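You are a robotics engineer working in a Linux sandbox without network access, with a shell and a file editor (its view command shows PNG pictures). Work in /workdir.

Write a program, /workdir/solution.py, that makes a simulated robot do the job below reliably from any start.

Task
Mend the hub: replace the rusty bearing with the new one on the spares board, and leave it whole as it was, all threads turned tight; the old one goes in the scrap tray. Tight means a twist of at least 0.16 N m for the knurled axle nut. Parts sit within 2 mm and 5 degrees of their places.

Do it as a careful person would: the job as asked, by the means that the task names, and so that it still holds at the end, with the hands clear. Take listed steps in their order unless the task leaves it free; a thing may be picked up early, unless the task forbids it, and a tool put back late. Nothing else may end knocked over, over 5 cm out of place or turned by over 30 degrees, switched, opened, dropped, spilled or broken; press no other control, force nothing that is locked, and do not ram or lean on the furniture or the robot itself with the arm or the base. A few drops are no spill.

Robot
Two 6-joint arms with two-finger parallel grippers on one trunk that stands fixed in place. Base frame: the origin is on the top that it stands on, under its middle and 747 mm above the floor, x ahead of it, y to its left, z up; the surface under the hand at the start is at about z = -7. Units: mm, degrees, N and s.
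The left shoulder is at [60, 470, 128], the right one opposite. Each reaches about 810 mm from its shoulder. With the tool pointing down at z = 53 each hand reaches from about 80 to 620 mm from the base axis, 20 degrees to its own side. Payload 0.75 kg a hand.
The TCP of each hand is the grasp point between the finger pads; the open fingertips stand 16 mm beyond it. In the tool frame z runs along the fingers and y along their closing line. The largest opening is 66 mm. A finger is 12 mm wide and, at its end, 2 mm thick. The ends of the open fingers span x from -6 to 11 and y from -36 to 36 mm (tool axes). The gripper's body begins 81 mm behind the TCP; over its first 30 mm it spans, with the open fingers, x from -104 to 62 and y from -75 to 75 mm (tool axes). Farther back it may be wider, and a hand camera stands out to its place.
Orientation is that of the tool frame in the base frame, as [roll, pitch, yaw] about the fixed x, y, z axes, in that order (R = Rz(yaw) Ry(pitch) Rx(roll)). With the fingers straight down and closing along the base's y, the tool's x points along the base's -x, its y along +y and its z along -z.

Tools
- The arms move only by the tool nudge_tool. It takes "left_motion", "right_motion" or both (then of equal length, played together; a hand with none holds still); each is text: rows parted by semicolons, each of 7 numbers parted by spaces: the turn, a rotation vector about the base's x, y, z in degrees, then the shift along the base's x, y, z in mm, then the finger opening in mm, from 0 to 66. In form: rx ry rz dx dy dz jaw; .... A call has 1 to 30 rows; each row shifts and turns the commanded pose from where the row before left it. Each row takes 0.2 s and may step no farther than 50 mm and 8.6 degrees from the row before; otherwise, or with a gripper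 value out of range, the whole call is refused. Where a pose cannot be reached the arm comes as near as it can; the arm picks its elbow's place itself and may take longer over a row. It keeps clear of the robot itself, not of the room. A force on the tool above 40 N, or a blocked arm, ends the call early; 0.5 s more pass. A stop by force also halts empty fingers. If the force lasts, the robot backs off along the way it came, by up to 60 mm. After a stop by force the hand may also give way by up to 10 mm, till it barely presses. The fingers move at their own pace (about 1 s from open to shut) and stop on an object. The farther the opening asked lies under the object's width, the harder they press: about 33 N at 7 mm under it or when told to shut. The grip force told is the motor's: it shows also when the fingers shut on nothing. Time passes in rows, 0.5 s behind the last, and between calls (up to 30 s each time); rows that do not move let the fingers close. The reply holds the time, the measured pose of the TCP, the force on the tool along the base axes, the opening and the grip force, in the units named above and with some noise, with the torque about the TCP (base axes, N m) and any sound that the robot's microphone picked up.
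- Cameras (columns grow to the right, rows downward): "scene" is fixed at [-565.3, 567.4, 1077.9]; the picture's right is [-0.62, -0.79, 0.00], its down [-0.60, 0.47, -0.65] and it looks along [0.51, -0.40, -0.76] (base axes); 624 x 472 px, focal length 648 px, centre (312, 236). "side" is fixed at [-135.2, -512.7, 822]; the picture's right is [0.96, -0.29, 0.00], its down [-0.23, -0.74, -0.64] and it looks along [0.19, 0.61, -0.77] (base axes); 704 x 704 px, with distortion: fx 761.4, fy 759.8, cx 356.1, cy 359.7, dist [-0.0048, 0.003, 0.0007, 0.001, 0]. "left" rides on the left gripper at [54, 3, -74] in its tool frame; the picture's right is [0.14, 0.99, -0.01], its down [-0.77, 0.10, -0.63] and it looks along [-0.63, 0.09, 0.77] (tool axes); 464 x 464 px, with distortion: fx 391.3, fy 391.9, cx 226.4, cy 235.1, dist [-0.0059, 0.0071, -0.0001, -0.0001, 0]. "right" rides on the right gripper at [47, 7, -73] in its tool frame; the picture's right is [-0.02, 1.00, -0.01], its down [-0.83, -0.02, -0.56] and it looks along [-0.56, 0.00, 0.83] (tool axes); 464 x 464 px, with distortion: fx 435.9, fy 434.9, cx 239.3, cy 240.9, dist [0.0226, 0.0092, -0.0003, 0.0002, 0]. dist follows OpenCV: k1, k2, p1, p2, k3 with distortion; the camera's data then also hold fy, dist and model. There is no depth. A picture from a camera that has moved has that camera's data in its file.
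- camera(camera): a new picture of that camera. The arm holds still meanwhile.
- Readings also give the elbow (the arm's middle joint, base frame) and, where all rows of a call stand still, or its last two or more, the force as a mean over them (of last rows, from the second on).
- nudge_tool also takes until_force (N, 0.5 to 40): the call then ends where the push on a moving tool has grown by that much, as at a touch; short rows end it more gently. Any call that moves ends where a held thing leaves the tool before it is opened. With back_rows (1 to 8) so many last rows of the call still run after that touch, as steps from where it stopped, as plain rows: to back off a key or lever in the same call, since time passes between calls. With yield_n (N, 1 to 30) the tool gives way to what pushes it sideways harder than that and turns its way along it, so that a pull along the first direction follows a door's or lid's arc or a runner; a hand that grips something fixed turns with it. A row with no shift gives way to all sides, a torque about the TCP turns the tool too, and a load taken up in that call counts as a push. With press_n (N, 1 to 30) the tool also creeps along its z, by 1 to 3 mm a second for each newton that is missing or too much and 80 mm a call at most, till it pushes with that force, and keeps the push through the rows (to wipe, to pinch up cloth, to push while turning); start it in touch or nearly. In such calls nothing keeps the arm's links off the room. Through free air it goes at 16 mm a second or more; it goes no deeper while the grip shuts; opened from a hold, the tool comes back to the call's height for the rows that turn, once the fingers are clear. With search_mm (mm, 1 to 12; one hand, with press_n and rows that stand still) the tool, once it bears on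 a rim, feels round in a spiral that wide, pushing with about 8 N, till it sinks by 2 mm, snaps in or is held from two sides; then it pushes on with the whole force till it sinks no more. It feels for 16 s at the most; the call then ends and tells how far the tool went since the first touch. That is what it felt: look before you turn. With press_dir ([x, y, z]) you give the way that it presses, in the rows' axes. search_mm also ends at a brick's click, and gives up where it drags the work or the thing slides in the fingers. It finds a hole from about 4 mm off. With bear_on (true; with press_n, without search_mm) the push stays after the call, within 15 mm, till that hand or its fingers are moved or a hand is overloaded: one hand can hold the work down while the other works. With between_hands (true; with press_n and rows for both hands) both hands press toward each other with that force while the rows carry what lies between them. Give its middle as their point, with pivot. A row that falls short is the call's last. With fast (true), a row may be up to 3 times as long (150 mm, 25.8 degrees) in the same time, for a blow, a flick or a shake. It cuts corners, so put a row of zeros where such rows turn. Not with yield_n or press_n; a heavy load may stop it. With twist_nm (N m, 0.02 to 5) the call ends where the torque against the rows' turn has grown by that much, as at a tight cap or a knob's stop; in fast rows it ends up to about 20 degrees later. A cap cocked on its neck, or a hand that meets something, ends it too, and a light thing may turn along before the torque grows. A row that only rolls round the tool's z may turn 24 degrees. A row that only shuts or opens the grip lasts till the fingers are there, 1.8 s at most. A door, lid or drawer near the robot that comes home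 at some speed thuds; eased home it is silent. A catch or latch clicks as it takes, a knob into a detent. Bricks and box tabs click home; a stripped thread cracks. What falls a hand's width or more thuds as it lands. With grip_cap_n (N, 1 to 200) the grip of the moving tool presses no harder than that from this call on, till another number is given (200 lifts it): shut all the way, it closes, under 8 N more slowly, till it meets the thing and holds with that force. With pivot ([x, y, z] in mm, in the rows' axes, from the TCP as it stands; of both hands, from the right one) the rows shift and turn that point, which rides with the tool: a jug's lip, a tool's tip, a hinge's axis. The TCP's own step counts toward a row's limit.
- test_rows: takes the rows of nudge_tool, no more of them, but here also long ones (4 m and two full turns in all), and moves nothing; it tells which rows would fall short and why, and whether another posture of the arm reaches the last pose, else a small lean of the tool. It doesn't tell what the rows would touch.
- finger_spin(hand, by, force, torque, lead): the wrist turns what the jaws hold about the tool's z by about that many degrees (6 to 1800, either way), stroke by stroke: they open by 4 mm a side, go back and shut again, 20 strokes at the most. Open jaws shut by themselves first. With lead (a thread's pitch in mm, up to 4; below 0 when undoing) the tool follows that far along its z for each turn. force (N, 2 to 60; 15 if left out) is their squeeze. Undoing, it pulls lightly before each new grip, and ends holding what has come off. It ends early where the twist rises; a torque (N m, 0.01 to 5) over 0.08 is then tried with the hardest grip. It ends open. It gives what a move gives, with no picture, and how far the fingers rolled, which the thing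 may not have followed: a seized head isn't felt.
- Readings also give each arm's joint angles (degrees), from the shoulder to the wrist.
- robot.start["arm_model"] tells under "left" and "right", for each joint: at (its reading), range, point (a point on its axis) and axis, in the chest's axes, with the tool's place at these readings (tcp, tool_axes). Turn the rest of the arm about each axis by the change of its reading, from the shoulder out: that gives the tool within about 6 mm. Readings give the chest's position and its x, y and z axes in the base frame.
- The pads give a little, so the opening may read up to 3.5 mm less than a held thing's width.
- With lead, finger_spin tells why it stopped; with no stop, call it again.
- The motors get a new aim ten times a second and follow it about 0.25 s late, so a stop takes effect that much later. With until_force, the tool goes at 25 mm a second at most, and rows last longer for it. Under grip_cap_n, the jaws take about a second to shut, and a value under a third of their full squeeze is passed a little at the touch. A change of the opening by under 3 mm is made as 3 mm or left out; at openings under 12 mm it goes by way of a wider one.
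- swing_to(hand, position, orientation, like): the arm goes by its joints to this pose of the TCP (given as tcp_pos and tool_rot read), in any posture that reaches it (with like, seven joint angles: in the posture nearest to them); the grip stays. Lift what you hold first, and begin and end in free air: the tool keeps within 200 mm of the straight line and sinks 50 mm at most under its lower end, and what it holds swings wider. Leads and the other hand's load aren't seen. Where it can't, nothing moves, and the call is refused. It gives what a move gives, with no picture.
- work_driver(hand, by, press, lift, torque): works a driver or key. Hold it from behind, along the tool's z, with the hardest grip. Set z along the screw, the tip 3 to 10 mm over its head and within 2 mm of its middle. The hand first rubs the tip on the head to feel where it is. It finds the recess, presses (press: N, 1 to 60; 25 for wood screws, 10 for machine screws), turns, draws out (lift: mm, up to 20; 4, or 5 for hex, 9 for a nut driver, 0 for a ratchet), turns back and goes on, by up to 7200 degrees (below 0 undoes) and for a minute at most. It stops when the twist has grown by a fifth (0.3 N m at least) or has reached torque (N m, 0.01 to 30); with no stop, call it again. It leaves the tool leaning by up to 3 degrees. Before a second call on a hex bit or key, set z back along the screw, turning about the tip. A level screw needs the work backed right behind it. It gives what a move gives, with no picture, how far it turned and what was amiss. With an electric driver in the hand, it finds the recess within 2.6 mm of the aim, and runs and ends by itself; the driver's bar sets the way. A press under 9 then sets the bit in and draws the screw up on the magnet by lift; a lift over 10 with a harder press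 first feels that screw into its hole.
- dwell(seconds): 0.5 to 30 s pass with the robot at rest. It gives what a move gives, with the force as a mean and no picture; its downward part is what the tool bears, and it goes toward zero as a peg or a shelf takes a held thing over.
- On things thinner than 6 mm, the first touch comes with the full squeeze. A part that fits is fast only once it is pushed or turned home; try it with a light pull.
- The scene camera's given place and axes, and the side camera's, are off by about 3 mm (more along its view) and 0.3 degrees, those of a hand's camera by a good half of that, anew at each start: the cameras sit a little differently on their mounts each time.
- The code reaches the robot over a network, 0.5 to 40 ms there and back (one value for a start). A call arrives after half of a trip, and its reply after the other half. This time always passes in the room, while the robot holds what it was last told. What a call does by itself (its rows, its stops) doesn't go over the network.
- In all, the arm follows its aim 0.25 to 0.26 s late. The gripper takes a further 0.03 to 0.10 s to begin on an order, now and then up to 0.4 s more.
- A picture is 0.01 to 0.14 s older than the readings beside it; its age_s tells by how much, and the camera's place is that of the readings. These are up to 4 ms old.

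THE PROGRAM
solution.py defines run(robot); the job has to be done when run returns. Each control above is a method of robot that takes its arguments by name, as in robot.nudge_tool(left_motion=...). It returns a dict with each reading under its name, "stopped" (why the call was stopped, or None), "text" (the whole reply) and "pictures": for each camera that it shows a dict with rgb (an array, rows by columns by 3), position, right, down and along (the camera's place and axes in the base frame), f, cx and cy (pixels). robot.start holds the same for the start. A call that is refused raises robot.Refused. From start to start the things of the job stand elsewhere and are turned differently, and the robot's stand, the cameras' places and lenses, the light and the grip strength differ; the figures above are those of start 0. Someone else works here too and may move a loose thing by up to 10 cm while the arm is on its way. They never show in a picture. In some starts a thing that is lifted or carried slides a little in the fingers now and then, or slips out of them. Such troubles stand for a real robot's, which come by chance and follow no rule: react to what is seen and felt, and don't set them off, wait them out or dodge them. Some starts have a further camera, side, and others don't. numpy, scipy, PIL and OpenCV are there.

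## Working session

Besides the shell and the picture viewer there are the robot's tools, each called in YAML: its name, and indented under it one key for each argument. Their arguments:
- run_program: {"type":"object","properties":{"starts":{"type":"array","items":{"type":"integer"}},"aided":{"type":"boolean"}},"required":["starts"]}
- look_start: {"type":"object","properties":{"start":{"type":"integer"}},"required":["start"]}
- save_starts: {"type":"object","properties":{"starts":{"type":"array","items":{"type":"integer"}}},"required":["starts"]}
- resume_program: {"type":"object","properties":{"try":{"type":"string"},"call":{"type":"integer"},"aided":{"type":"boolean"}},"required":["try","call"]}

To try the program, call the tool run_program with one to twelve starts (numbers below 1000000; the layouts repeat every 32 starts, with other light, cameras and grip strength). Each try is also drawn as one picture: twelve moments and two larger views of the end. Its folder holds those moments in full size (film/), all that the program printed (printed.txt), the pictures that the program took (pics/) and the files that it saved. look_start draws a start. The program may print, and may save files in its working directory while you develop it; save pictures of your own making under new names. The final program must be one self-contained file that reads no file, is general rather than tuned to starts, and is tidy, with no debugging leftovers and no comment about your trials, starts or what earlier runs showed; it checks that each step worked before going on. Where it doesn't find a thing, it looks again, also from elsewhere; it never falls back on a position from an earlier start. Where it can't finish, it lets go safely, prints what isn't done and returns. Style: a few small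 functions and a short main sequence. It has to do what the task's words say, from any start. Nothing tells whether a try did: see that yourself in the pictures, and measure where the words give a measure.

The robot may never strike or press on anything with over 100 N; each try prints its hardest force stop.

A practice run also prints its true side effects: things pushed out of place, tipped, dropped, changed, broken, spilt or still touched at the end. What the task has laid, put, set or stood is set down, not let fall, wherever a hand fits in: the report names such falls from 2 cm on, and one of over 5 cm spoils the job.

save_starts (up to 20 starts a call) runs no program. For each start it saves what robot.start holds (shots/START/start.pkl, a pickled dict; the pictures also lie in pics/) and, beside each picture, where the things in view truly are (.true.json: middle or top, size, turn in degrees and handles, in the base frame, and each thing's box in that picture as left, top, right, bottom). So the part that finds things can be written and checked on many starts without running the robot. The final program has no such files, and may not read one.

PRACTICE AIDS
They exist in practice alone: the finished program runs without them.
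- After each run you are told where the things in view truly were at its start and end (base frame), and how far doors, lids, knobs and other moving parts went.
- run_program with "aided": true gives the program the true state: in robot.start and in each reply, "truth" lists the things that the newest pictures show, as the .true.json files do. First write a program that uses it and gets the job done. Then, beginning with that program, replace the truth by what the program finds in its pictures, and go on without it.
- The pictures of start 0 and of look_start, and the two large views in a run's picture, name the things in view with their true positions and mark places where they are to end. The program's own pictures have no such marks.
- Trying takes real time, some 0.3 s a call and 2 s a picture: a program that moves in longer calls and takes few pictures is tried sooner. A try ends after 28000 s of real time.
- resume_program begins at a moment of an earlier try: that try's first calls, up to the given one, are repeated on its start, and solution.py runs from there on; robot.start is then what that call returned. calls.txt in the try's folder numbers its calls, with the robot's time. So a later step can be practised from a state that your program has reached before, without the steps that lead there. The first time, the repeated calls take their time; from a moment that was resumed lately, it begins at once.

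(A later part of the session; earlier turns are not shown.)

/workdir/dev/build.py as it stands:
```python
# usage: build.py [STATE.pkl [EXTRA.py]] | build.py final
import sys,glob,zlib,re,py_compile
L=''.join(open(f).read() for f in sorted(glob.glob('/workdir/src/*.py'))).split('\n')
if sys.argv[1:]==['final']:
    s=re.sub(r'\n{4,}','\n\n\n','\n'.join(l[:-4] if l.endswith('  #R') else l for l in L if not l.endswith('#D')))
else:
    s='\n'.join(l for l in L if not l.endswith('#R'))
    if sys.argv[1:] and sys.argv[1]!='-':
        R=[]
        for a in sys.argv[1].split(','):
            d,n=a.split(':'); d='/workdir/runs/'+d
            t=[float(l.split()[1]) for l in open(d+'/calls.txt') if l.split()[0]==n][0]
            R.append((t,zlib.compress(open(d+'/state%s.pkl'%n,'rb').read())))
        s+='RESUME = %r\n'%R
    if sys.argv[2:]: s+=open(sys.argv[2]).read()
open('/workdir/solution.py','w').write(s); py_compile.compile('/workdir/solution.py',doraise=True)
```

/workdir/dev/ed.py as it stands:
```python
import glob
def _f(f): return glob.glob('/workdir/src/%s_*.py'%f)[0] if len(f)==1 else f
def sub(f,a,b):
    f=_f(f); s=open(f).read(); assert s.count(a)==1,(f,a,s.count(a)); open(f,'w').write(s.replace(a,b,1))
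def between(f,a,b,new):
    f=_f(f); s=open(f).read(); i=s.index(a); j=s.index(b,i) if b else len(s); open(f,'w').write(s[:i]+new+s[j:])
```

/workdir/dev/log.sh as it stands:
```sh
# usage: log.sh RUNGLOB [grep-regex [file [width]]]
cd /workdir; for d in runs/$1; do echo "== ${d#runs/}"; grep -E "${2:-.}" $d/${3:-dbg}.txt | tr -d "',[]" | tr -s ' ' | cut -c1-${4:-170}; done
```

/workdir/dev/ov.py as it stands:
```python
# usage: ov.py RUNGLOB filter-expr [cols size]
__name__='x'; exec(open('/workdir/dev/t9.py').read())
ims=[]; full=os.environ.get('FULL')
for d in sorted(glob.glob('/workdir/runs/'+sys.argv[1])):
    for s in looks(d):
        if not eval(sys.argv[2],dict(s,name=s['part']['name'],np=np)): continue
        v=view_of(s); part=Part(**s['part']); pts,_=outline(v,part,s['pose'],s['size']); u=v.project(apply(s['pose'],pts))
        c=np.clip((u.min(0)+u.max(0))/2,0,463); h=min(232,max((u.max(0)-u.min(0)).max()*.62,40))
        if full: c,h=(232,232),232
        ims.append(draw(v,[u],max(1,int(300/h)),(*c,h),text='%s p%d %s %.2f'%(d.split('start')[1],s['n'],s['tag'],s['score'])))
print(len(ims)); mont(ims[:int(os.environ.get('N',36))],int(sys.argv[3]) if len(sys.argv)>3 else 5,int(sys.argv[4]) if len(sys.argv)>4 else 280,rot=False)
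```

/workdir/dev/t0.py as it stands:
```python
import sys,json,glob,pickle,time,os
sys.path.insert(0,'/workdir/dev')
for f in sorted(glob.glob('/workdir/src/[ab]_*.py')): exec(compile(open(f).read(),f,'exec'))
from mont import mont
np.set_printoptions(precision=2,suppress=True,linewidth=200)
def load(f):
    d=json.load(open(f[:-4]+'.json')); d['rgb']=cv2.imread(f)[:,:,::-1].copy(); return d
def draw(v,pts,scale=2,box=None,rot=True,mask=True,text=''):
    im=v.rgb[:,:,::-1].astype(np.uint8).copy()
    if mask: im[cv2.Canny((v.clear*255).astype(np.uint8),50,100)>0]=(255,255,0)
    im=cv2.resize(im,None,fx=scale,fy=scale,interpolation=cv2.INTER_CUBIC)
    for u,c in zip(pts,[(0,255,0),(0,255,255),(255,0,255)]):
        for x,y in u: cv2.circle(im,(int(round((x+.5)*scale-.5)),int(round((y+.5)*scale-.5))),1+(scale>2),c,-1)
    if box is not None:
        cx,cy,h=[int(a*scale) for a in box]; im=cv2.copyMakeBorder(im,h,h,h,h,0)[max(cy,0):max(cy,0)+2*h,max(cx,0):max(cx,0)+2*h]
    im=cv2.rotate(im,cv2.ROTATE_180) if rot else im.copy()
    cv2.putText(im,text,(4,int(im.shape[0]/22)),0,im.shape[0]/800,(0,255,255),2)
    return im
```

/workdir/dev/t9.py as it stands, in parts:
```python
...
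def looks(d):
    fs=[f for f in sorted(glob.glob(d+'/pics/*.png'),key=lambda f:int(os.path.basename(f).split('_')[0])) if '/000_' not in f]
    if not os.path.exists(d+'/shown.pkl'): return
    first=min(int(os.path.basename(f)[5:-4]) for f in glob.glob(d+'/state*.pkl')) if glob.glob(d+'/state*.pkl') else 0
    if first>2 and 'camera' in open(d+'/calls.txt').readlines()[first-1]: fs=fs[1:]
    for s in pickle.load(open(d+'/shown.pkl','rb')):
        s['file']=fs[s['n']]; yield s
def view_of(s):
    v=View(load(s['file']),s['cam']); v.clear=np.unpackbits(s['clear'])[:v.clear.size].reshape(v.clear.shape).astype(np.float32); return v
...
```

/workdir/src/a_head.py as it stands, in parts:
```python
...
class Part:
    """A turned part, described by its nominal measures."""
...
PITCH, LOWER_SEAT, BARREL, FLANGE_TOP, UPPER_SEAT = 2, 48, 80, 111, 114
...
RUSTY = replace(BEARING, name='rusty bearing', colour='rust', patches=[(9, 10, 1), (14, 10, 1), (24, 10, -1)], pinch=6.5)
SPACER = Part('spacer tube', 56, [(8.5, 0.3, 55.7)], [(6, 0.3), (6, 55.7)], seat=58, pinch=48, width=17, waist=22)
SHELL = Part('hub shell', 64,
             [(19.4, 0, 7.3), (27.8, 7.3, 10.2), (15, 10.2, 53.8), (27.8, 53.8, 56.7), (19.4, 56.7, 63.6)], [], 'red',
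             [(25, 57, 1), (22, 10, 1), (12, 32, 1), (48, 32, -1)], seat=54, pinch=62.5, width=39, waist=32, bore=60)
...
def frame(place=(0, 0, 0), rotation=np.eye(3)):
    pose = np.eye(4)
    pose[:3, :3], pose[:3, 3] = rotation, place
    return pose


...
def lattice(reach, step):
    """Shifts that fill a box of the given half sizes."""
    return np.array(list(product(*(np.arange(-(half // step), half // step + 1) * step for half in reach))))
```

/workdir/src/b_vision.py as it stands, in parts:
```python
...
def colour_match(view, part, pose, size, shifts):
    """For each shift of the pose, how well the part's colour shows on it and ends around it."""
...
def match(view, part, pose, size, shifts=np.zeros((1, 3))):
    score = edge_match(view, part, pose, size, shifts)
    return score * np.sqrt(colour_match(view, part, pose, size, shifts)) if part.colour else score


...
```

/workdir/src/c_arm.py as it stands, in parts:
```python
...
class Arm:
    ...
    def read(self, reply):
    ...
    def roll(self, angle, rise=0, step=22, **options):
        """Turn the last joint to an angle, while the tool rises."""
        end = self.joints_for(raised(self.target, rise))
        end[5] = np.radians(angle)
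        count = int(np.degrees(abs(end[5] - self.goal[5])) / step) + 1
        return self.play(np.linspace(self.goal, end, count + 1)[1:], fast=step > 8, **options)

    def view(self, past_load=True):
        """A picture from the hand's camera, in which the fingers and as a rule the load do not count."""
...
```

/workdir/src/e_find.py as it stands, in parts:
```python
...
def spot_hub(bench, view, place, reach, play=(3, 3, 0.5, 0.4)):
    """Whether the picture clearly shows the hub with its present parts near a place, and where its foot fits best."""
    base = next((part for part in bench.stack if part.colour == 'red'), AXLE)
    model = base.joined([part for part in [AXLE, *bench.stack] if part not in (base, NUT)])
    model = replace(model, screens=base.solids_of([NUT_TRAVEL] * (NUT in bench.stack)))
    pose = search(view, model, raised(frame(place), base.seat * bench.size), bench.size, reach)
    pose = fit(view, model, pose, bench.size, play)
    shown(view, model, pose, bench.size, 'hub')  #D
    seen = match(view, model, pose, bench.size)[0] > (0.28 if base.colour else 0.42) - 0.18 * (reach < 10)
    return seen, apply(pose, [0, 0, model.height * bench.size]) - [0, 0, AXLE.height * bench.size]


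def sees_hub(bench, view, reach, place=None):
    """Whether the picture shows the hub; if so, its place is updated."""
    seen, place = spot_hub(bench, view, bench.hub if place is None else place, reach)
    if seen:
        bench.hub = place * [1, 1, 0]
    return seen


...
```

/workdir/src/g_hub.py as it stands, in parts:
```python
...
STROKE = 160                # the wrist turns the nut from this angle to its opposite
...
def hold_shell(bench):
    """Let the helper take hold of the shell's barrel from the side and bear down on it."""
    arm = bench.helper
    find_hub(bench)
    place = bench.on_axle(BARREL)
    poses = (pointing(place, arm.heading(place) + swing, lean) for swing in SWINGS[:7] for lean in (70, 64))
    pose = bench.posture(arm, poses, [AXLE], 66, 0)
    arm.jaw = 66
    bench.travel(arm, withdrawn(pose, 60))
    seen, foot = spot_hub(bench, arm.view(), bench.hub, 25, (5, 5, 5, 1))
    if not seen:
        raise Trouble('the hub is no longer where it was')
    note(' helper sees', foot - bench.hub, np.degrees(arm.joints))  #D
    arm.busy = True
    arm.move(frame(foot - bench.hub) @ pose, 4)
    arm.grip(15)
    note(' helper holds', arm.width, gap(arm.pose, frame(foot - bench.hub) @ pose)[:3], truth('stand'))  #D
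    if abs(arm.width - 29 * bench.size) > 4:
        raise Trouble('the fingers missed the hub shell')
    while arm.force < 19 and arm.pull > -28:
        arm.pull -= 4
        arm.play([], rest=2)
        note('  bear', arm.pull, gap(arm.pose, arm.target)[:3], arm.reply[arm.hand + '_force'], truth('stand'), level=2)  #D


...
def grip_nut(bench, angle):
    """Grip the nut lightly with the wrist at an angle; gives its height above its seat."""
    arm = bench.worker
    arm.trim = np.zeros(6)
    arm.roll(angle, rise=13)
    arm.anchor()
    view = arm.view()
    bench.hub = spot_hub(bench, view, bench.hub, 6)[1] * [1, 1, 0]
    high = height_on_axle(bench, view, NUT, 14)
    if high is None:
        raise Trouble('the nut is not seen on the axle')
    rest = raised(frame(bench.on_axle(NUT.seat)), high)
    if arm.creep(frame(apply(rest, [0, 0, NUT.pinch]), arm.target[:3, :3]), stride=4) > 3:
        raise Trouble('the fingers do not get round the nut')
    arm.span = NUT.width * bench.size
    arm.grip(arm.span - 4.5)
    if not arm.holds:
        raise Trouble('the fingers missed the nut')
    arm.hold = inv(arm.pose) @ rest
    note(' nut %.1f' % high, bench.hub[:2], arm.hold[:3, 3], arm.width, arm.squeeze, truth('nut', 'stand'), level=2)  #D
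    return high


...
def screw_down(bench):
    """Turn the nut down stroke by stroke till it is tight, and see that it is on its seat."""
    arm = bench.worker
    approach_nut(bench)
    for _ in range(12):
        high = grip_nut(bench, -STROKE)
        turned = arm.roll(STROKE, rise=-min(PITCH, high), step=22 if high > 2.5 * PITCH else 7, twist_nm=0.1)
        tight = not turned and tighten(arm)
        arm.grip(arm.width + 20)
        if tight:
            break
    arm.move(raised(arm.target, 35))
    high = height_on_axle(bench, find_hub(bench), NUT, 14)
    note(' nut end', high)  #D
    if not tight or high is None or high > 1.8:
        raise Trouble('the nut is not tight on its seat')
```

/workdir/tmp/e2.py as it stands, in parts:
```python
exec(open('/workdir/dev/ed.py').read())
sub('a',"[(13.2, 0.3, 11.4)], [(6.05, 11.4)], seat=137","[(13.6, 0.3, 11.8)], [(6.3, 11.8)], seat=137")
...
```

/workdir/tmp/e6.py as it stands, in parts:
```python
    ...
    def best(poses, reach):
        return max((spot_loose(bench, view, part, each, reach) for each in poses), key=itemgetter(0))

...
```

```bash
cd /workdir; cat > tmp/p.py <<'E'
exec(open('/workdir/dev/ed.py').read())
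sub('g',"""    for _ in range(12):
        high = grip_nut(bench, -STROKE)
        turned = arm.roll(STROKE, rise=-min(PITCH, high), step=22 if high > 2.5 * PITCH else 7, twist_nm=0.1)
""","""    for _ in range(16):
        high = grip_nut(bench, -STROKE)
        sweep, step = (2 * STROKE, 22) if high > 2 * PITCH else (195, 7)
        turned = arm.roll(sweep - STROKE, rise=-min(PITCH * sweep / 320, high), step=step, twist_nm=0.1)
""")
sub('g',"spot_hub(bench, view, bench.hub, 6)[1]","spot_hub(bench, view, bench.hub, 2)[1]")
E
python3 tmp/p.py; for d in runs/04[45]* runs/05*; do grep -E '  nut [0-9-]|torque grew' $d/all.txt | grep -B3 'torque grew' | awk '{printf "%s ", $3}'; echo; done
```

```text
3.7 2.3 0.6 right 
3.7 2.0 0.6 right 
3.3 1.7 0.2 left 
4.7 2.9 1.5 left 
5.2 3.9 2.3 left 

4.6 3.1 1.5 right 
4.3 2.4 1.1 left 
4.4 3.4 2.0 left 
5.0 3.4 2.1 right 
3.6 2.2 0.7 right 
3.5 1.7 0.3 left 
4.7 3.4 1.5 right 
4.1 2.6 0.9 right 
5.1 3.4 1.8 right 
4.2 2.7 1.1 left 

3.9 2.4 1.0 right 
4.9 3.6 2.3 right 

4.7 2.4 1.5 right 
3.4 2.1 1.9 right 
```

```bash
cd /workdir; python3 dev/build.py
```

```text
(no output)
```

run_program:
  starts: [47,48,50,51,52,53,56,58,60,62,63,66]
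  aided: true

```text
start 47: the program ran to its end; ended at 910 s after 714 calls; force stops 0; side effects: none; picture: runs/054_start47/film.png
truly, at the start (base frame, mm): axle stand middle [158.0, 18.0, 78.0], turned -106.0 degrees; hub shell middle [158.0, 18.0, 90.0], turned -106.0 degrees; bearing middle [180.0, -187.0, 5.0], turned -122.0 degrees; dust cap middle [158.0, 18.0, 137.0], turned -106.0 degrees; knurled axle nut middle [158.0, 18.0, 153.0], turned -31.0 degrees; rusty bearing middle [158.0, 18.0, 125.0], turned -106.0 degrees; scrap tray top [219.0, 226.0, 3.0], turned 37.0 degrees; hub leaflet middle [479.0, -57.0, 132.0], turned -103.0 degrees; scrap tray middle [219.0, 226.0, 10.0], turned -143.0 degrees; spares board middle [241.0, -286.0, 3.0], turned -94.0 degrees; orange t-shirt middle [487.0, 486.0, 32.0], its own corners (two of the hem, then the upper outer ends) [[474.0, 571.0, 1.0], [492.0, 494.0, 1.0], [388.0, 439.0, 0.0], [562.0, 541.0, 0.0]], the middle of its top edge [458.0, 396.0, 1.0], 21% lying open
truly, at the end (base frame, mm): axle stand middle [158.0, 18.0, 78.0], turned -106.0 degrees; hub shell middle [158.0, 19.0, 90.0], turned -107.0 degrees; bearing middle [158.0, 19.0, 125.0], turned -115.0 degrees; dust cap middle [158.0, 19.0, 137.0], turned -112.0 degrees; knurled axle nut middle [158.0, 18.0, 150.0], turned -5.0 degrees; rusty bearing middle [226.0, 218.0, 9.0], turned -102.0 degrees; scrap tray top [219.0, 226.0, 3.0], turned 37.0 degrees; orange t-shirt middle [487.0, 486.0, 32.0], its own corners (two of the hem, then the upper outer ends) [[474.0, 571.0, 1.0], [492.0, 494.0, 1.0], [388.0, 439.0, 0.0], [562.0, 541.0, 0.0]], the middle of its top edge [458.0, 396.0, 1.0], 21% lying open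; spares board middle [241.0, -286.0, 3.0], turned -94.0 degrees; scrap tray middle [219.0, 226.0, 10.0], turned -143.0 degrees
The hub is mended, and the rusty bearing is in the scrap tray.

start 48: the program ran to its end; ended at 1152 s after 948 calls; force stops 0; side effects: none; picture: runs/054_start48/film.png
truly, at the start (base frame, mm): axle stand middle [156.0, -104.0, 70.0], turned -67.0 degrees; bearing middle [98.0, -252.0, 1.0], turned 99.0 degrees; hub shell middle [156.0, -104.0, 82.0], turned -67.0 degrees; bearing middle [156.0, -104.0, 115.0], turned -67.0 degrees; dust cap middle [156.0, -104.0, 127.0], turned -67.0 degrees; knurled axle nut middle [156.0, -104.0, 140.0], turned 52.0 degrees; scrap tray top [179.0, 205.0, 0.0], turned 81.0 degrees; hub leaflet middle [395.0, -13.0, 128.0], turned -101.0 degrees; scrap tray middle [179.0, 205.0, 6.0], turned -99.0 degrees; spares board middle [67.0, -316.0, 0.0], turned -117.0 degrees
truly, at the end (base frame, mm): axle stand middle [156.0, -104.0, 70.0], turned -68.0 degrees; hub shell middle [156.0, -104.0, 82.0], turned -65.0 degrees; bearing middle [156.0, -104.0, 115.0], turned -65.0 degrees; dust cap middle [156.0, -104.0, 127.0], turned -51.0 degrees; knurled axle nut middle [156.0, -104.0, 140.0], turned 24.0 degrees; rusty bearing middle [183.0, 193.0, 5.0], turned -93.0 degrees; scrap tray top [179.0, 205.0, 0.0], turned 81.0 degrees; orange t-shirt middle [466.0, 372.0, 28.0], its own corners (two of the hem, then the upper outer ends) [[468.0, 458.0, -3.0], [471.0, 379.0, -3.0], [360.0, 344.0, -3.0], [550.0, 413.0, -3.0]], the middle of its top edge [421.0, 289.0, -2.0], 21% lying open; scrap tray middle [179.0, 205.0, 6.0], turned -99.0 degrees; spares board middle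 [67.0, -316.0, 0.0], turned -117.0 degrees
The hub is mended, and the rusty bearing is in the scrap tray.

start 50: the program ran to its end; ended at 611 s after 435 calls; force stops 0; side effects: none; picture: runs/054_start50/film.png
truly, at the start (base frame, mm): axle stand middle [142.0, -26.0, 75.0], turned -19.0 degrees; hub shell middle [142.0, -26.0, 87.0], turned -19.0 degrees; bearing middle [90.0, -344.0, 4.0], turned -6.0 degrees; dust cap middle [142.0, -26.0, 133.0], turned -19.0 degrees; knurled axle nut middle [142.0, -26.0, 146.0], turned -19.0 degrees; rusty bearing middle [142.0, -26.0, 121.0], turned -19.0 degrees; scrap tray top [176.0, 177.0, 2.0], turned 75.0 degrees; hub leaflet middle [425.0, -151.0, 131.0], turned -96.0 degrees; scrap tray middle [176.0, 177.0, 9.0], turned -105.0 degrees; spares board middle [151.0, -310.0, 2.0], turned -112.0 degrees; orange t-shirt middle [516.0, 343.0, 31.0], its own corners (two of the hem, then the upper outer ends) [[517.0, 430.0, 0.0], [522.0, 350.0, 0.0], [411.0, 314.0, 0.0], [599.0, 386.0, 0.0]], the middle of its top edge [473.0, 260.0, 1.0], 21% lying open
truly, at the end (base frame, mm): axle stand middle [142.0, -26.0, 75.0], turned -19.0 degrees; bearing middle [142.0, -26.0, 53.0], turned -19.0 degrees; hub shell middle [142.0, -26.0, 87.0], turned -18.0 degrees; bearing middle [90.0, -344.0, 4.0], turned -6.0 degrees; dust cap middle [114.0, -161.0, 5.0], turned 21.0 degrees; knurled axle nut middle [198.0, -147.0, 5.0], turned -116.0 degrees; rusty bearing middle [142.0, -26.0, 121.0], turned -18.0 degrees; scrap tray top [176.0, 177.0, 2.0], turned 75.0 degrees; orange t-shirt middle [516.0, 343.0, 31.0], its own corners (two of the hem, then the upper outer ends) [[517.0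, 430.0, 0.0], [522.0, 350.0, 0.0], [411.0, 314.0, 0.0], [599.0, 386.0, 0.0]], the middle of its top edge [473.0, 260.0, 1.0], 21% lying open; hub leaflet middle [425.0, -151.0, 131.0], turned -96.0 degrees; spares board middle [151.0, -310.0, 2.0], turned -112.0 degrees; scrap tray middle [176.0, 177.0, 9.0], turned -105.0 degrees
Stopped because the hub is no longer where it was. Not done: remove rusty bearing, mount new bearing, mount dust cap, mount axle nut.

start 51: the program ran to its end; ended at 909 s after 720 calls; force stops 0; side effects: none; picture: runs/054_start51/film.png
truly, at the start (base frame, mm): axle stand middle [150.0, -143.0, 69.0], turned -24.0 degrees; hub shell middle [150.0, -143.0, 81.0], turned -24.0 degrees; bearing middle [259.0, -283.0, 7.0], turned 98.0 degrees; dust cap middle [150.0, -143.0, 126.0], turned -24.0 degrees; knurled axle nut middle [150.0, -143.0, 140.0], turned -97.0 degrees; rusty bearing middle [150.0, -143.0, 114.0], turned -24.0 degrees; scrap tray top [50.0, 178.0, -2.0], turned 76.0 degrees; orange t-shirt middle [317.0, 489.0, 27.0], its own corners (two of the hem, then the upper outer ends) [[285.0, 570.0, -4.0], [319.0, 498.0, -4.0], [230.0, 422.0, -5.0], [377.0, 560.0, -5.0]], the middle of its top edge [308.0, 396.0, -4.0], 21% lying open; spares board middle [222.0, -294.0, -2.0], turned -38.0 degrees; hub leaflet middle [430.0, -25.0, 127.0], turned -90.0 degrees
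truly, at the end (base frame, mm): axle stand middle [150.0, -143.0, 69.0], turned -24.0 degrees; hub shell middle [150.0, -142.0, 81.0], turned -14.0 degrees; bearing middle [150.0, -143.0, 114.0], turned 129.0 degrees; dust cap middle [150.0, -143.0, 126.0], turned -26.0 degrees; knurled axle nut middle [150.0, -143.0, 139.0], turned -92.0 degrees; rusty bearing middle [35.0, 184.0, 3.0], turned -139.0 degrees; scrap tray top [50.0, 178.0, -2.0], turned 76.0 degrees; orange t-shirt middle [317.0, 489.0, 27.0], its own corners (two of the hem, then the upper outer ends) [[285.0, 570.0, -4.0], [319.0, 498.0, -4.0], [230.0, 422.0, -5.0], [377.0, 560.0, -5.0]], the middle of its top edge [308.0, 396.0, -4.0], 21% lying open; spares board middle [222.0, -294.0, -2.0], turned -38.0 degrees
The hub is mended, and the rusty bearing is in the scrap tray.

start 52: the program ran to its end; ended at 931 s after 726 calls; force stops 0; side effects: none; picture: runs/054_start52/film.png
truly, at the start (base frame, mm): axle stand middle [166.0, -60.0, 64.0], turned -156.0 degrees; hub shell middle [166.0, -60.0, 75.0], turned -156.0 degrees; bearing middle [118.0, -245.0, 5.0], turned 7.0 degrees; dust cap middle [166.0, -60.0, 117.0], turned -156.0 degrees; knurled axle nut middle [166.0, -60.0, 132.0], turned -87.0 degrees; rusty bearing middle [166.0, -60.0, 106.0], turned -156.0 degrees; scrap tray top [174.0, 237.0, -4.0], turned 70.0 degrees; hub leaflet middle [421.0, -71.0, 125.0], turned -103.0 degrees; scrap tray middle [174.0, 237.0, 3.0], turned -110.0 degrees; spares board middle [108.0, -242.0, -4.0], turned -89.0 degrees
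truly, at the end (base frame, mm): axle stand middle [166.0, -61.0, 64.0], turned -156.0 degrees; hub shell middle [166.0, -61.0, 75.0], turned -146.0 degrees; bearing middle [166.0, -61.0, 106.0], turned 7.0 degrees; dust cap middle [166.0, -61.0, 117.0], turned -157.0 degrees; knurled axle nut middle [166.0, -61.0, 130.0], turned 116.0 degrees; rusty bearing middle [176.0, 236.0, 1.0], turned -131.0 degrees; scrap tray top [174.0, 237.0, -4.0], turned 70.0 degrees; orange t-shirt middle [478.0, 419.0, 25.0], its own corners (two of the hem, then the upper outer ends) [[478.0, 506.0, -6.0], [484.0, 427.0, -6.0], [373.0, 389.0, -7.0], [561.0, 463.0, -7.0]], the middle of its top edge [436.0, 336.0, -6.0], 21% lying open; scrap tray middle [174.0, 237.0, 3.0], turned -110.0 degrees; spares board middle [108.0, -242.0, -4.0], turned -89.0 degrees; hub leaflet middle [421.0, -71.0, 125.0], turned -103.0 degrees
The hub is mended, and the rusty bearing is in the scrap tray.

start 53: the program ran to its end; ended at 1218 s after 1007 calls; force stops 0; side effects: none; picture: runs/054_start53/film.png
truly, at the start (base frame, mm): axle stand middle [200.0, -38.0, 66.0], turned -98.0 degrees; bearing middle [183.0, -331.0, 10.0], turned -74.0 degrees; hub shell middle [200.0, -38.0, 77.0], turned -98.0 degrees; bearing middle [200.0, -38.0, 107.0], turned -98.0 degrees; dust cap middle [200.0, -38.0, 118.0], turned -98.0 degrees; knurled axle nut middle [200.0, -38.0, 130.0], turned -98.0 degrees; scrap tray top [199.0, 150.0, 0.0], turned 96.0 degrees; hub leaflet middle [430.0, -155.0, 129.0], turned -107.0 degrees; scrap tray middle [199.0, 150.0, 7.0], turned -84.0 degrees; spares board middle [159.0, -300.0, 1.0], turned -88.0 degrees; orange t-shirt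 middle [448.0, 381.0, 29.0], its own corners (two of the hem, then the upper outer ends) [[435.0, 466.0, -2.0], [452.0, 389.0, -2.0], [348.0, 335.0, -2.0], [523.0, 436.0, -2.0]], the middle of its top edge [418.0, 292.0, -1.0], 21% lying open
truly, at the end (base frame, mm): axle stand middle [200.0, -38.0, 66.0], turned -97.0 degrees; bearing middle [200.0, -38.0, 46.0], turned 100.0 degrees; hub shell middle [200.0, -38.0, 77.0], turned -95.0 degrees; bearing middle [200.0, -38.0, 107.0], turned -101.0 degrees; dust cap middle [200.0, -38.0, 118.0], turned -99.0 degrees; knurled axle nut middle [200.0, -38.0, 130.0], turned -90.0 degrees; rusty bearing middle [201.0, 146.0, 5.0], turned -93.0 degrees; scrap tray top [201.0, 149.0, 0.0], turned 96.0 degrees; orange t-shirt middle [448.0, 381.0, 29.0], its own corners (two of the hem, then the upper outer ends) [[435.0, 466.0, -2.0], [452.0, 389.0, -2.0], [348.0, 335.0, -2.0], [523.0, 436.0, -2.0]], the middle of its top edge [418.0, 292.0, -1.0], 21% lying open; hub leaflet middle [430.0, -155.0, 129.0], turned -107.0 degrees; spares board middle [159.0, -300.0, 1.0], turned -88.0 degrees; scrap tray middle [201.0, 149.0, 7.0], turned -84.0 degrees
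The hub is mended, and the rusty bearing is in the scrap tray.

start 56: the program ran to its end; ended at 1246 s after 1015 calls; force stops 0; side effects: none; picture: runs/054_start56/film.png
truly, at the start (base frame, mm): axle stand middle [68.0, -141.0, 70.0], turned -122.0 degrees; bearing middle [223.0, -225.0, 8.0], turned -33.0 degrees; hub shell middle [68.0, -141.0, 82.0], turned -122.0 degrees; bearing middle [68.0, -141.0, 115.0], turned -122.0 degrees; dust cap middle [68.0, -141.0, 126.0], turned -122.0 degrees; knurled axle nut middle [68.0, -141.0, 140.0], turned 132.0 degrees; scrap tray top [135.0, 258.0, 0.0], turned 52.0 degrees; orange t-shirt middle [416.0, 481.0, 28.0], its own corners (two of the hem, then the upper outer ends) [[397.0, 566.0, -2.0], [419.0, 490.0, -3.0], [320.0, 428.0, -3.0], [487.0, 542.0, -3.0]], the middle of its top edge [393.0, 390.0, -2.0], 21% lying open; spares board middle [188.0, -258.0, 0.0], turned -102.0 degrees; scrap tray middle [135.0, 258.0, 6.0], turned -128.0 degrees; hub leaflet middle [434.0, 4.0, 129.0], turned -87.0 degrees
truly, at the end (base frame, mm): axle stand middle [67.0, -141.0, 70.0], turned -121.0 degrees; hub shell middle [67.0, -141.0, 82.0], turned -120.0 degrees; bearing middle [67.0, -141.0, 115.0], turned -120.0 degrees; dust cap middle [67.0, -141.0, 126.0], turned -122.0 degrees; knurled axle nut middle [67.0, -141.0, 139.0], turned -123.0 degrees; rusty bearing middle [145.0, 247.0, 5.0], turned -168.0 degrees; scrap tray top [135.0, 258.0, 0.0], turned 52.0 degrees; orange t-shirt middle [416.0, 481.0, 28.0], its own corners (two of the hem, then the upper outer ends) [[397.0, 566.0, -2.0], [419.0, 490.0, -3.0], [320.0, 428.0, -3.0], [487.0, 542.0, -3.0]], the middle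 of its top edge [393.0, 390.0, -2.0], 21% lying open; spares board middle [188.0, -258.0, 0.0], turned -102.0 degrees; scrap tray middle [135.0, 258.0, 6.0], turned -128.0 degrees
The hub is mended, and the rusty bearing is in the scrap tray.

start 58: the program ran to its end; ended at 943 s after 745 calls; force stops 0; side effects: none; picture: runs/054_start58/film.png
truly, at the start (base frame, mm): axle stand middle [236.0, 90.0, 74.0], turned -40.0 degrees; hub shell middle [236.0, 90.0, 87.0], turned -40.0 degrees; bearing middle [206.0, -296.0, 7.0], turned 21.0 degrees; dust cap middle [236.0, 90.0, 135.0], turned -40.0 degrees; knurled axle nut middle [236.0, 90.0, 150.0], turned 124.0 degrees; rusty bearing middle [236.0, 90.0, 123.0], turned -40.0 degrees; scrap tray top [162.0, 250.0, -2.0], turned 108.0 degrees; hub leaflet middle [461.0, 39.0, 127.0], turned -94.0 degrees; orange t-shirt middle [413.0, 478.0, 26.0], its own corners (two of the hem, then the upper outer ends) [[391.0, 561.0, -4.0], [416.0, 486.0, -4.0], [318.0, 422.0, -5.0], [482.0, 540.0, -5.0]], the middle of its top edge [392.0, 386.0, -4.0], 21% lying open; scrap tray middle [162.0, 250.0, 5.0], turned -72.0 degrees; spares board middle [217.0, -279.0, -2.0], turned -67.0 degrees
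truly, at the end (base frame, mm): axle stand middle [236.0, 90.0, 74.0], turned -40.0 degrees; hub shell middle [236.0, 90.0, 87.0], turned -39.0 degrees; bearing middle [236.0, 90.0, 123.0], turned 79.0 degrees; dust cap middle [236.0, 90.0, 135.0], turned -30.0 degrees; knurled axle nut middle [236.0, 90.0, 149.0], turned 173.0 degrees; rusty bearing middle [164.0, 253.0, 3.0], turned -40.0 degrees; scrap tray top [162.0, 250.0, -2.0], turned 108.0 degrees; orange t-shirt middle [413.0, 478.0, 26.0], its own corners (two of the hem, then the upper outer ends) [[391.0, 561.0, -4.0], [416.0, 486.0, -4.0], [318.0, 422.0, -5.0], [482.0, 540.0, -5.0]], the middle of its top edge [392.0, 386.0, -4.0], 21% lying open; spares board middle [217.0, -279.0, -2.0], turned -67.0 degrees; scrap tray middle [162.0, 250.0, 5.0], turned -72.0 degrees
The hub is mended, and the rusty bearing is in the scrap tray.

start 60: the program ran to its end; ended at 1435 s after 1074 calls; force stops 0; side effects: none; picture: runs/054_start60/film.png
truly, at the start (base frame, mm): axle stand middle [144.0, 60.0, 73.0], turned -91.0 degrees; bearing middle [186.0, -235.0, 9.0], turned -98.0 degrees; hub shell middle [144.0, 60.0, 85.0], turned -91.0 degrees; bearing middle [144.0, 60.0, 119.0], turned -91.0 degrees; dust cap middle [144.0, 60.0, 131.0], turned -91.0 degrees; knurled axle nut middle [144.0, 60.0, 146.0], turned -98.0 degrees; rusty bearing middle [144.0, 60.0, 51.0], turned -91.0 degrees; scrap tray top [128.0, 282.0, 0.0], turned 105.0 degrees; hub leaflet middle [423.0, 163.0, 129.0], turned -70.0 degrees; scrap tray middle [128.0, 282.0, 7.0], turned -75.0 degrees; orange t-shirt middle [380.0, 544.0, 28.0], its own corners (two of the hem, then the upper outer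 ends) [[358.0, 627.0, -2.0], [383.0, 552.0, -2.0], [286.0, 487.0, -3.0], [448.0, 607.0, -3.0]], the middle of its top edge [360.0, 452.0, -2.0], 21% lying open; spares board middle [175.0, -205.0, 0.0], turned -103.0 degrees
truly, at the end (base frame, mm): axle stand middle [144.0, 60.0, 73.0], turned -91.0 degrees; bearing middle [145.0, 60.0, 51.0], turned -109.0 degrees; hub shell middle [144.0, 60.0, 85.0], turned -18.0 degrees; bearing middle [145.0, 60.0, 119.0], turned -18.0 degrees; dust cap middle [144.0, 60.0, 131.0], turned -86.0 degrees; knurled axle nut middle [144.0, 60.0, 145.0], turned -113.0 degrees; rusty bearing middle [114.0, 289.0, 5.0], turned 3.0 degrees; scrap tray top [127.0, 284.0, 0.0], turned 104.0 degrees; orange t-shirt middle [380.0, 544.0, 28.0], its own corners (two of the hem, then the upper outer ends) [[358.0, 627.0, -2.0], [383.0, 552.0, -2.0], [286.0, 487.0, -3.0], [448.0, 607.0, -3.0]], the middle of its top edge [360.0, 452.0, -2.0], 21% lying open; hub leaflet middle [423.0, 163.0, 129.0], turned -70.0 degrees; scrap tray middle [127.0, 284.0, 7.0], turned -76.0 degrees; spares board middle [178.0, -200.0, 0.0], turned -108.0 degrees
The hub is mended, and the rusty bearing is in the scrap tray.

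start 62: the program ran to its end; ended at 981 s after 750 calls; force stops 0; side effects: none; picture: runs/054_start62/film.png
truly, at the start (base frame, mm): axle stand middle [104.0, 110.0, 76.0], turned -94.0 degrees; hub shell middle [104.0, 110.0, 89.0], turned -94.0 degrees; bearing middle [110.0, -240.0, 8.0], turned -99.0 degrees; dust cap middle [104.0, 110.0, 137.0], turned -94.0 degrees; knurled axle nut middle [104.0, 110.0, 151.0], turned -94.0 degrees; rusty bearing middle [104.0, 110.0, 124.0], turned -94.0 degrees; scrap tray top [179.0, 278.0, -1.0], turned 103.0 degrees; orange t-shirt middle [466.0, 463.0, 28.0], its own corners (two of the hem, then the upper outer ends) [[460.0, 550.0, -3.0], [470.0, 471.0, -3.0], [363.0, 426.0, -3.0], [545.0, 512.0, -3.0]], the middle of its top edge [428.0, 377.0, -2.0], 21% lying open; scrap tray middle [179.0, 278.0, 6.0], turned -77.0 degrees; spares board middle [127.0, -239.0, -1.0], turned -82.0 degrees
truly, at the end (base frame, mm): axle stand middle [104.0, 110.0, 76.0], turned -94.0 degrees; hub shell middle [103.0, 109.0, 89.0], turned -97.0 degrees; bearing middle [103.0, 110.0, 124.0], turned -91.0 degrees; dust cap middle [103.0, 110.0, 137.0], turned -88.0 degrees; knurled axle nut middle [104.0, 110.0, 151.0], turned 154.0 degrees; rusty bearing middle [192.0, 276.0, 5.0], turned 148.0 degrees; scrap tray top [179.0, 278.0, -1.0], turned 103.0 degrees; orange t-shirt middle [466.0, 463.0, 28.0], its own corners (two of the hem, then the upper outer ends) [[460.0, 550.0, -3.0], [470.0, 471.0, -3.0], [363.0, 426.0, -3.0], [545.0, 512.0, -3.0]], the middle of its top edge [428.0, 377.0, -2.0], 21% lying open; scrap tray middle [179.0, 278.0, 6.0], turned -77.0 degrees; spares board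 middle [127.0, -239.0, -1.0], turned -82.0 degrees
The hub is mended, and the rusty bearing is in the scrap tray.

start 63: the program ran to its end; ended at 1204 s after 993 calls; force stops 0; side effects: none; picture: runs/054_start63/film.png
truly, at the start (base frame, mm): axle stand middle [169.0, -123.0, 63.0], turned -82.0 degrees; bearing middle [237.0, -378.0, 4.0], turned -111.0 degrees; hub shell middle [169.0, -123.0, 74.0], turned -82.0 degrees; bearing middle [169.0, -123.0, 106.0], turned -82.0 degrees; dust cap middle [169.0, -123.0, 117.0], turned -82.0 degrees; knurled axle nut middle [169.0, -123.0, 131.0], turned 147.0 degrees; scrap tray top [80.0, 185.0, -5.0], turned 130.0 degrees; orange t-shirt middle [291.0, 439.0, 24.0], its own corners (two of the hem, then the upper outer ends) [[257.0, 518.0, -7.0], [293.0, 448.0, -7.0], [206.0, 370.0, -8.0], [350.0, 511.0, -8.0]], the middle of its top edge [285.0, 345.0, -7.0], 21% lying open; spares board middle [208.0, -341.0, -5.0], turned -103.0 degrees; hub leaflet middle [394.0, 74.0, 124.0], turned -59.0 degrees
truly, at the end (base frame, mm): axle stand middle [169.0, -123.0, 63.0], turned -81.0 degrees; hub shell middle [169.0, -123.0, 74.0], turned -87.0 degrees; bearing middle [169.0, -123.0, 106.0], turned -86.0 degrees; dust cap middle [169.0, -123.0, 117.0], turned -82.0 degrees; knurled axle nut middle [169.0, -123.0, 130.0], turned -17.0 degrees; rusty bearing middle [82.0, 187.0, 0.0], turned -93.0 degrees; scrap tray top [79.0, 185.0, -5.0], turned 130.0 degrees; orange t-shirt middle [291.0, 439.0, 24.0], its own corners (two of the hem, then the upper outer ends) [[257.0, 518.0, -7.0], [293.0, 448.0, -7.0], [206.0, 370.0, -8.0], [350.0, 511.0, -8.0]], the middle of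 its top edge [285.0, 345.0, -7.0], 21% lying open; spares board middle [208.0, -341.0, -5.0], turned -103.0 degrees; hub leaflet middle [394.0, 74.0, 124.0], turned -59.0 degrees
The hub is mended, and the rusty bearing is in the scrap tray.

start 66: the program ran to its end; ended at 1141 s after 941 calls; force stops 0; side effects: none; picture: runs/054_start66/film.png
truly, at the start (base frame, mm): axle stand middle [181.0, -166.0, 67.0], turned -102.0 degrees; bearing middle [181.0, -310.0, 11.0], turned 158.0 degrees; hub shell middle [181.0, -166.0, 78.0], turned -102.0 degrees; bearing middle [181.0, -166.0, 109.0], turned -102.0 degrees; dust cap middle [181.0, -166.0, 120.0], turned -102.0 degrees; knurled axle nut middle [181.0, -166.0, 132.0], turned -102.0 degrees; scrap tray top [88.0, 135.0, 2.0], turned 100.0 degrees; orange t-shirt middle [295.0, 445.0, 30.0], its own corners (two of the hem, then the upper outer ends) [[259.0, 523.0, 0.0], [297.0, 454.0, 0.0], [212.0, 373.0, -1.0], [352.0, 519.0, -1.0]], the middle of its top edge [291.0, 351.0, 0.0], 21% lying open; spares board middle [217.0, -305.0, 2.0], turned -55.0 degrees
truly, at the end (base frame, mm): axle stand middle [181.0, -167.0, 67.0], turned -102.0 degrees; bearing middle [181.0, -166.0, 48.0], turned -170.0 degrees; hub shell middle [181.0, -166.0, 78.0], turned -106.0 degrees; bearing middle [181.0, -166.0, 109.0], turned -106.0 degrees; dust cap middle [180.0, -166.0, 120.0], turned -105.0 degrees; knurled axle nut middle [181.0, -167.0, 132.0], turned 50.0 degrees; rusty bearing middle [88.0, 134.0, 7.0], turned -128.0 degrees; scrap tray top [88.0, 135.0, 2.0], turned 100.0 degrees; orange t-shirt middle [295.0, 445.0, 30.0], its own corners (two of the hem, then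 the upper outer ends) [[259.0, 523.0, 0.0], [297.0, 454.0, 0.0], [212.0, 373.0, -1.0], [352.0, 519.0, -1.0]], the middle of its top edge [291.0, 351.0, 0.0], 21% lying open; spares board middle [217.0, -305.0, 2.0], turned -55.0 degrees
The hub is mended, and the rusty bearing is in the scrap tray.
```

```bash
cd /workdir; bash dev/log.sh '054*' 'TROUB|!|Error|travel|after press|nut end' dbg 200 | grep -v 'torque grew' | cut -c1-200
```

```text
== 054_start47
484/615 after press -0.5154686584023978 22.5
703/898 nut end 0.3115122615486712
== 054_start48
703/840 after press -0.26302035190649065 25.0
937/1142 nut end 0.6151858483110004
== 054_start50
304/400 TROUBLE the hub is no longer where it was | remove:1597 take_off:1319 hold_shell:1287
327/437 TROUBLE the hub is no longer where it was | remove:1597 take_off:1319 hold_shell:1287
351/478 TROUBLE the hub is no longer where it was | remove:1597 take_off:1319 hold_shell:1287
374/515 TROUBLE the hub is no longer where it was | remove:1597 take_off:1319 hold_shell:1287
396/551 TROUBLE the hub is no longer where it was | remove:1597 take_off:1319 hold_shell:1287
421/593 TROUBLE the hub is no longer where it was | remove:1597 take_off:1319 hold_shell:1287
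== 054_start51
471/592 after press 0.06112865847359217 24.5
709/899 nut end 0.8382749431367529
== 054_start52
493/635 after press -0.16169563459385472 25.3
715/920 nut end 0.9320181976244726
== 054_start53
762/906 after press -0.4453283162857957 25.5
996/1207 nut end -1.2195196046731667
== 054_start56
771/939 after press -0.2290178957121185 26.3
1004/1236 nut end 0.5311788716297201
== 054_start58
503/637 after press -0.6356152641641017 25.9
734/932 nut end 0.568324234434499
== 054_start60
379/476 travel left 132.69 153.15 166.19 -78. -13. 119. 2. 47. -1. room -5 ends -5 7
642/814 ! left stopped in row 8 (left hand): the held thing left the tool; the commanded pose is now the measured one -12.79 215.53 170.04 0.7 0.8 -1.3
642/814 TROUBLE the left arm was stopped on its way | mount:1604 slide_on:1364 over_axle:1333 find_hub:813 look:759 travel:726 follow:500 play:489
731/1001 ! left stopped in row 6 (left hand): the held thing left the tool; the commanded pose is now the measured one 216.24 -62.37 91.64 1.0 -2.4 1.5
731/1001 TROUBLE the left arm was stopped on its way | mount:1604 slide_on:1364 over_axle:1332 fetch:1220 pick_up:1106 move:532 play:489
842/1140 after press 0.15465845308193593 22.3
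1063/1424 nut end 0.8900112492222263
== 054_start62
518/683 after press 0.04811654713023472 26.4
739/970 nut end -0.14192378159680175
== 054_start63
735/881 after press -0.16720842185704043 22.2
982/1193 nut end -0.1820613431822551
== 054_start66
705/847 after press 0.35803669812301564 22.1
930/1130 nut end 0.7802873442739724
```

```bash
cd /workdir; grep -B2 'no longer' runs/054_start50/all.txt | grep -v TROUB| cut -c1-170 | head -9; for d in runs/04[45]* runs/05*; do grep -B1 'helper sees' $d/all.txt | grep 'see hub' | awk '{printf "%s ", $(NF-1)}'; done; echo; N=3 FULL=1 python3 dev/ov.py '054_start50' 'tag=="hub" and score<0.3' 3 420;  awk -F/ '$1>=635 && $1<=790' runs/054_start60/all.txt | grep -E 'STEP|see (loose|hand|over)|grasp|taken|set |!' | cut -c1-190
```

```text
297/390    travel left [128.6   26.66 102.26] [-82.  14. 131.   2. -37.  -2.] room 28 ends 34 28
304/400   see hub hub shell [140.13 -45.47  54.96] [-0.5  2.1] 0.23 p38
--
319/425    travel left [115.31  20.41 108.04] [-95.  13. 124. -55. -33.  37.] room 31 ends 31 37
327/437   see hub hub shell [130.24 -19.46  55.32] [-0.8  0.9] 0.16 p40
--
343/465    travel left [143.28  26.78 102.26] [-67.  17. 127.  47. -42. -29.] room 31 ends 34 41
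351/478   see hub hub shell [139.18 -46.34  54.87] [-0.2  2.3] 0.23 p42
--
0.41 0.38 0.55 0.47 0.33 0.37 0.46 0.55 0.51 0.35 0.45 0.37 0.42 0.46 
6
639/809  grasp hub shell 39.3 33.2 f -0.5 [-0.06  1.13 64.88]
640/809   see hand hub shell [-48.99 236.92   2.95] [-0.1 -0.3] 0.91 scores [0.91 0.83 0.56 0.45] slid [ 0.3  -1.86 -0.65  0.16 -0.06 -0.  ] free [ 0.3  -1.86 -0.65  0.16 -0.06 -0.  ] p66
642/814   ! left ['stopped in row 8 (left hand): the held thing left the tool; the commanded pose is now the measured one'] [-12.79 215.53 170.04] [0.7, 0.8, -1.3]
646/817 STEP mount hub shell [('axle st', 144, 60, 73, 0), ('hub she', -17, 285, 24, 90)]
649/820   see loose hub shell [-17.59 252.15  30.55] [17.8 54.5] 0.32 scores [0.   0.   0.14] p67
652/843   see loose hub shell [-15.82 251.62  28.37] [17.7 54.5] 0.57 scores [0.17 0.17 0.47] p68
655/865   see loose hub shell [-16.01 250.98  30.06] [17.7 54.5] 0.64 scores [0.   0.   0.64] p69
658/890   see loose hub shell [-17.41 249.61  29.38] [17.8 54.5] 0.54 scores [0.52 0.   0.54] p70
670/904  grasp hub shell 29.4 33.4 f 0.5 [-32.11  -0.47 -12.04]
671/904   see hand hub shell [-17.18 250.69  30.86] [17.4 54.6] 0.8 scores [0.8  0.7  0.16 0.12] slid [ 1.26 -0.08 -1.04  0.1   0.08 -0.35] free [ 1.83  0.05 -0.83  0.06  1.3  -0.24] p71
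679/924   see over hub shell [-0.07 -0.85  1.28] [-1.6 -1. ] 0.82 p72
686/934  taken 39.5 40.60471364903261 [ 0.23 -1.41 -1.15]
694/952   see hand hub shell [212.29 -66.41  47.98] [0.6 0.6] 0.9 scores [0.9  0.82 0.56 0.4 ] slid [ 0.35 -0.67 -0.74 -0.24  0.22 -0.  ] free [ 0.36 -0.66 -0.76 -0.25  0.23 -0.  ] p73
711/969  set hub shell [212.15 -63.68   1.87]
720/988   see loose hub shell [214.85 -63.33   0.66] [ 0.3 -0.3] 0.76 scores [0.75 0.76 0.76] p74
729/999  grasp hub shell 39.3 32.8 f 3.5 [-0.29 -1.17 64.16]
730/999   see hand hub shell [214.94 -62.61   0.75] [ 0.3 -0.4] 0.93 scores [0.93 0.85 0.57 0.48] slid [0.58 0.36 0.04 0.1  0.13 0.  ] free [0.58 0.37 0.05 0.1  0.13 0.  ] p75
731/1001   ! left ['stopped in row 6 (left hand): the held thing left the tool; the commanded pose is now the measured one'] [216.24 -62.37  91.64] [1.0, -2.4, 1.5]
738/1009 STEP mount hub shell [('axle st', 144, 60, 73, 0), ('hub she', 206, -57, 29, 0)]
744/1022   see loose hub shell [212.73 -59.76   1.59] [0.2 0.1] 0.77 scores [0.77 0.77 0.77] p76
750/1040   see loose hub shell [214.87 -57.82   0.51] [ 0.2 -0.4] 0.78 scores [0.78 0.78 0.78] p77
760/1051  grasp hub shell 39.3 33.0 f 0.3 [-0.56 -0.54 64.39]
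761/1051   see hand hub shell [214.97 -57.61   0.65] [ 0.1 -0.5] 0.93 scores [0.93 0.85 0.58 0.47] slid [ 0.28 -0.16 -0.05  0.01  0.17  0.  ] free [ 0.29 -0.16 -0.06  0.01  0.17  0.  ] p78
767/1060   see hand hub shell [156.41  58.95 166.76] [-0.  -0.3] 0.92 scores [0.92 0.84 0.55 0.43] slid [ 0.02 -0.15 -0.01  0.1   0.   -0.  ] free [ 0.03 -0.15 -0.02  0.1   0.01 -0.  ] p80
```

View /workdir/tmp/m.png

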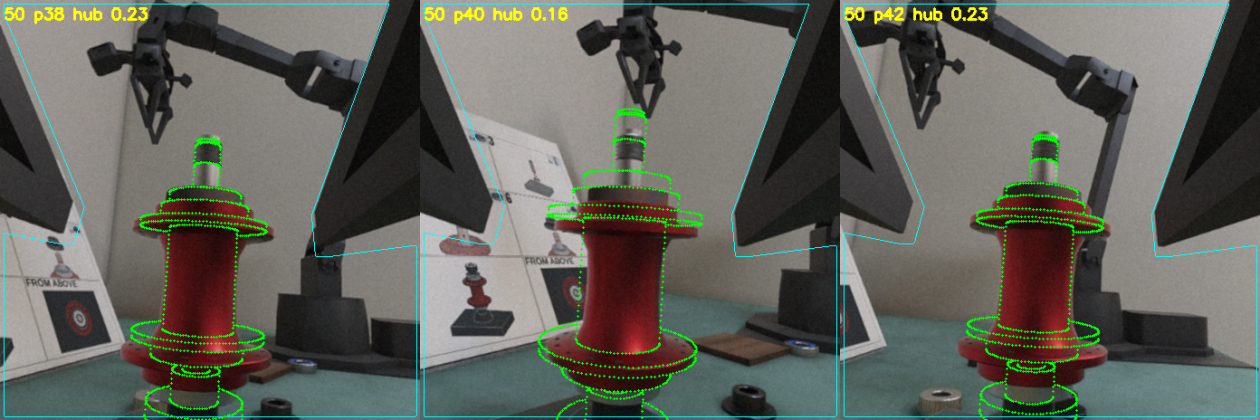

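```bash
cd /workdir; cat > tmp/p.py <<'E'
exec(open('/workdir/dev/ed.py').read())
sub('e','"""Whether the picture clearly shows the hub with its present parts near a place, and where its foot fits best."""','"""How clearly the picture shows the hub near a place (over 0 will do), and where its foot fits best."""')
sub('e',"""    seen = match(view, model, pose, bench.size)[0] > (0.28 if base.colour else 0.42) - 0.18 * (reach < 10)
    return seen,""","""    margin = match(view, model, pose, bench.size)[0] - (0.28 if base.colour else 0.42) + 0.18 * (reach < 10)
    return margin,""")
sub('e',"""    seen, place = spot_hub(bench, view, bench.hub if place is None else place, reach)
    if seen:
        bench.hub = place * [1, 1, 0]
    return seen
""","""    margin, place = spot_hub(bench, view, bench.hub if place is None else place, reach)
    if margin > 0:
        bench.hub = place * [1, 1, 0]
    return margin > 0
""")
sub('g',"""    seen, foot = spot_hub(bench, arm.view(), bench.hub, 25, (5, 5, 5, 1))
    if not seen:
""","""    view = arm.view()
    margin, foot = max((spot_hub(bench, view, bench.hub + shift, 15, (5, 5, 5, 1)) for shift in lattice((0, 0, 15), 2.5)),
                       key=itemgetter(0))
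    if margin < 0:
""")
E
python3 tmp/p.py; python3 dev/build.py; cat > tmp/q.py <<'E'
__name__='x'; exec(open('/workdir/dev/t9.py').read())
shown=lambda *a,**k:0
class B: pass
ims=[]
for d in sorted(glob.glob('/workdir/runs/04[45]*')+glob.glob('/workdir/runs/05*')):
    last=None
    for s in looks(d):
        if s['tag']!='hub': continue
        if s['cam'][2,2]<-0.3: last=s['pose'][:3,3]*[1,1,0]; continue
        v=view_of(s); b=B(); b.size=s['size']; b.stack=[SPACER,SHELL,RUSTY]; t=time.time()
        R=[spot_hub(b,v,last+sh,15,(5,5,5,1)) for sh in lattice((0,0,15),2.5)]
        m,f=max(R,key=lambda r:r[0]); part=Part(**s['part']); z=np.zeros((1,3))
        print(d[-2:],'old %.2f'%s['score'],(s['pose'][:3,3]-last-[0,0,54*b.size]).round(1),'new %.2f'%(m+.28),(f-last).round(1),'col %.2f'%colour_match(v,part,frame(f+[0,0,54*b.size]),b.size,z)[0],'%.1fs'%(time.time()-t))
E
python3 tmp/q.py
```

```text
Traceback (most recent call last):
  File "/workdir/tmp/q.py", line 11, in <module>
    R=[spot_hub(b,v,last+sh,15,(5,5,5,1)) for sh in lattice((0,0,15),2.5)]
       ^^^^^^^^
NameError: name 'spot_hub' is not defined
```

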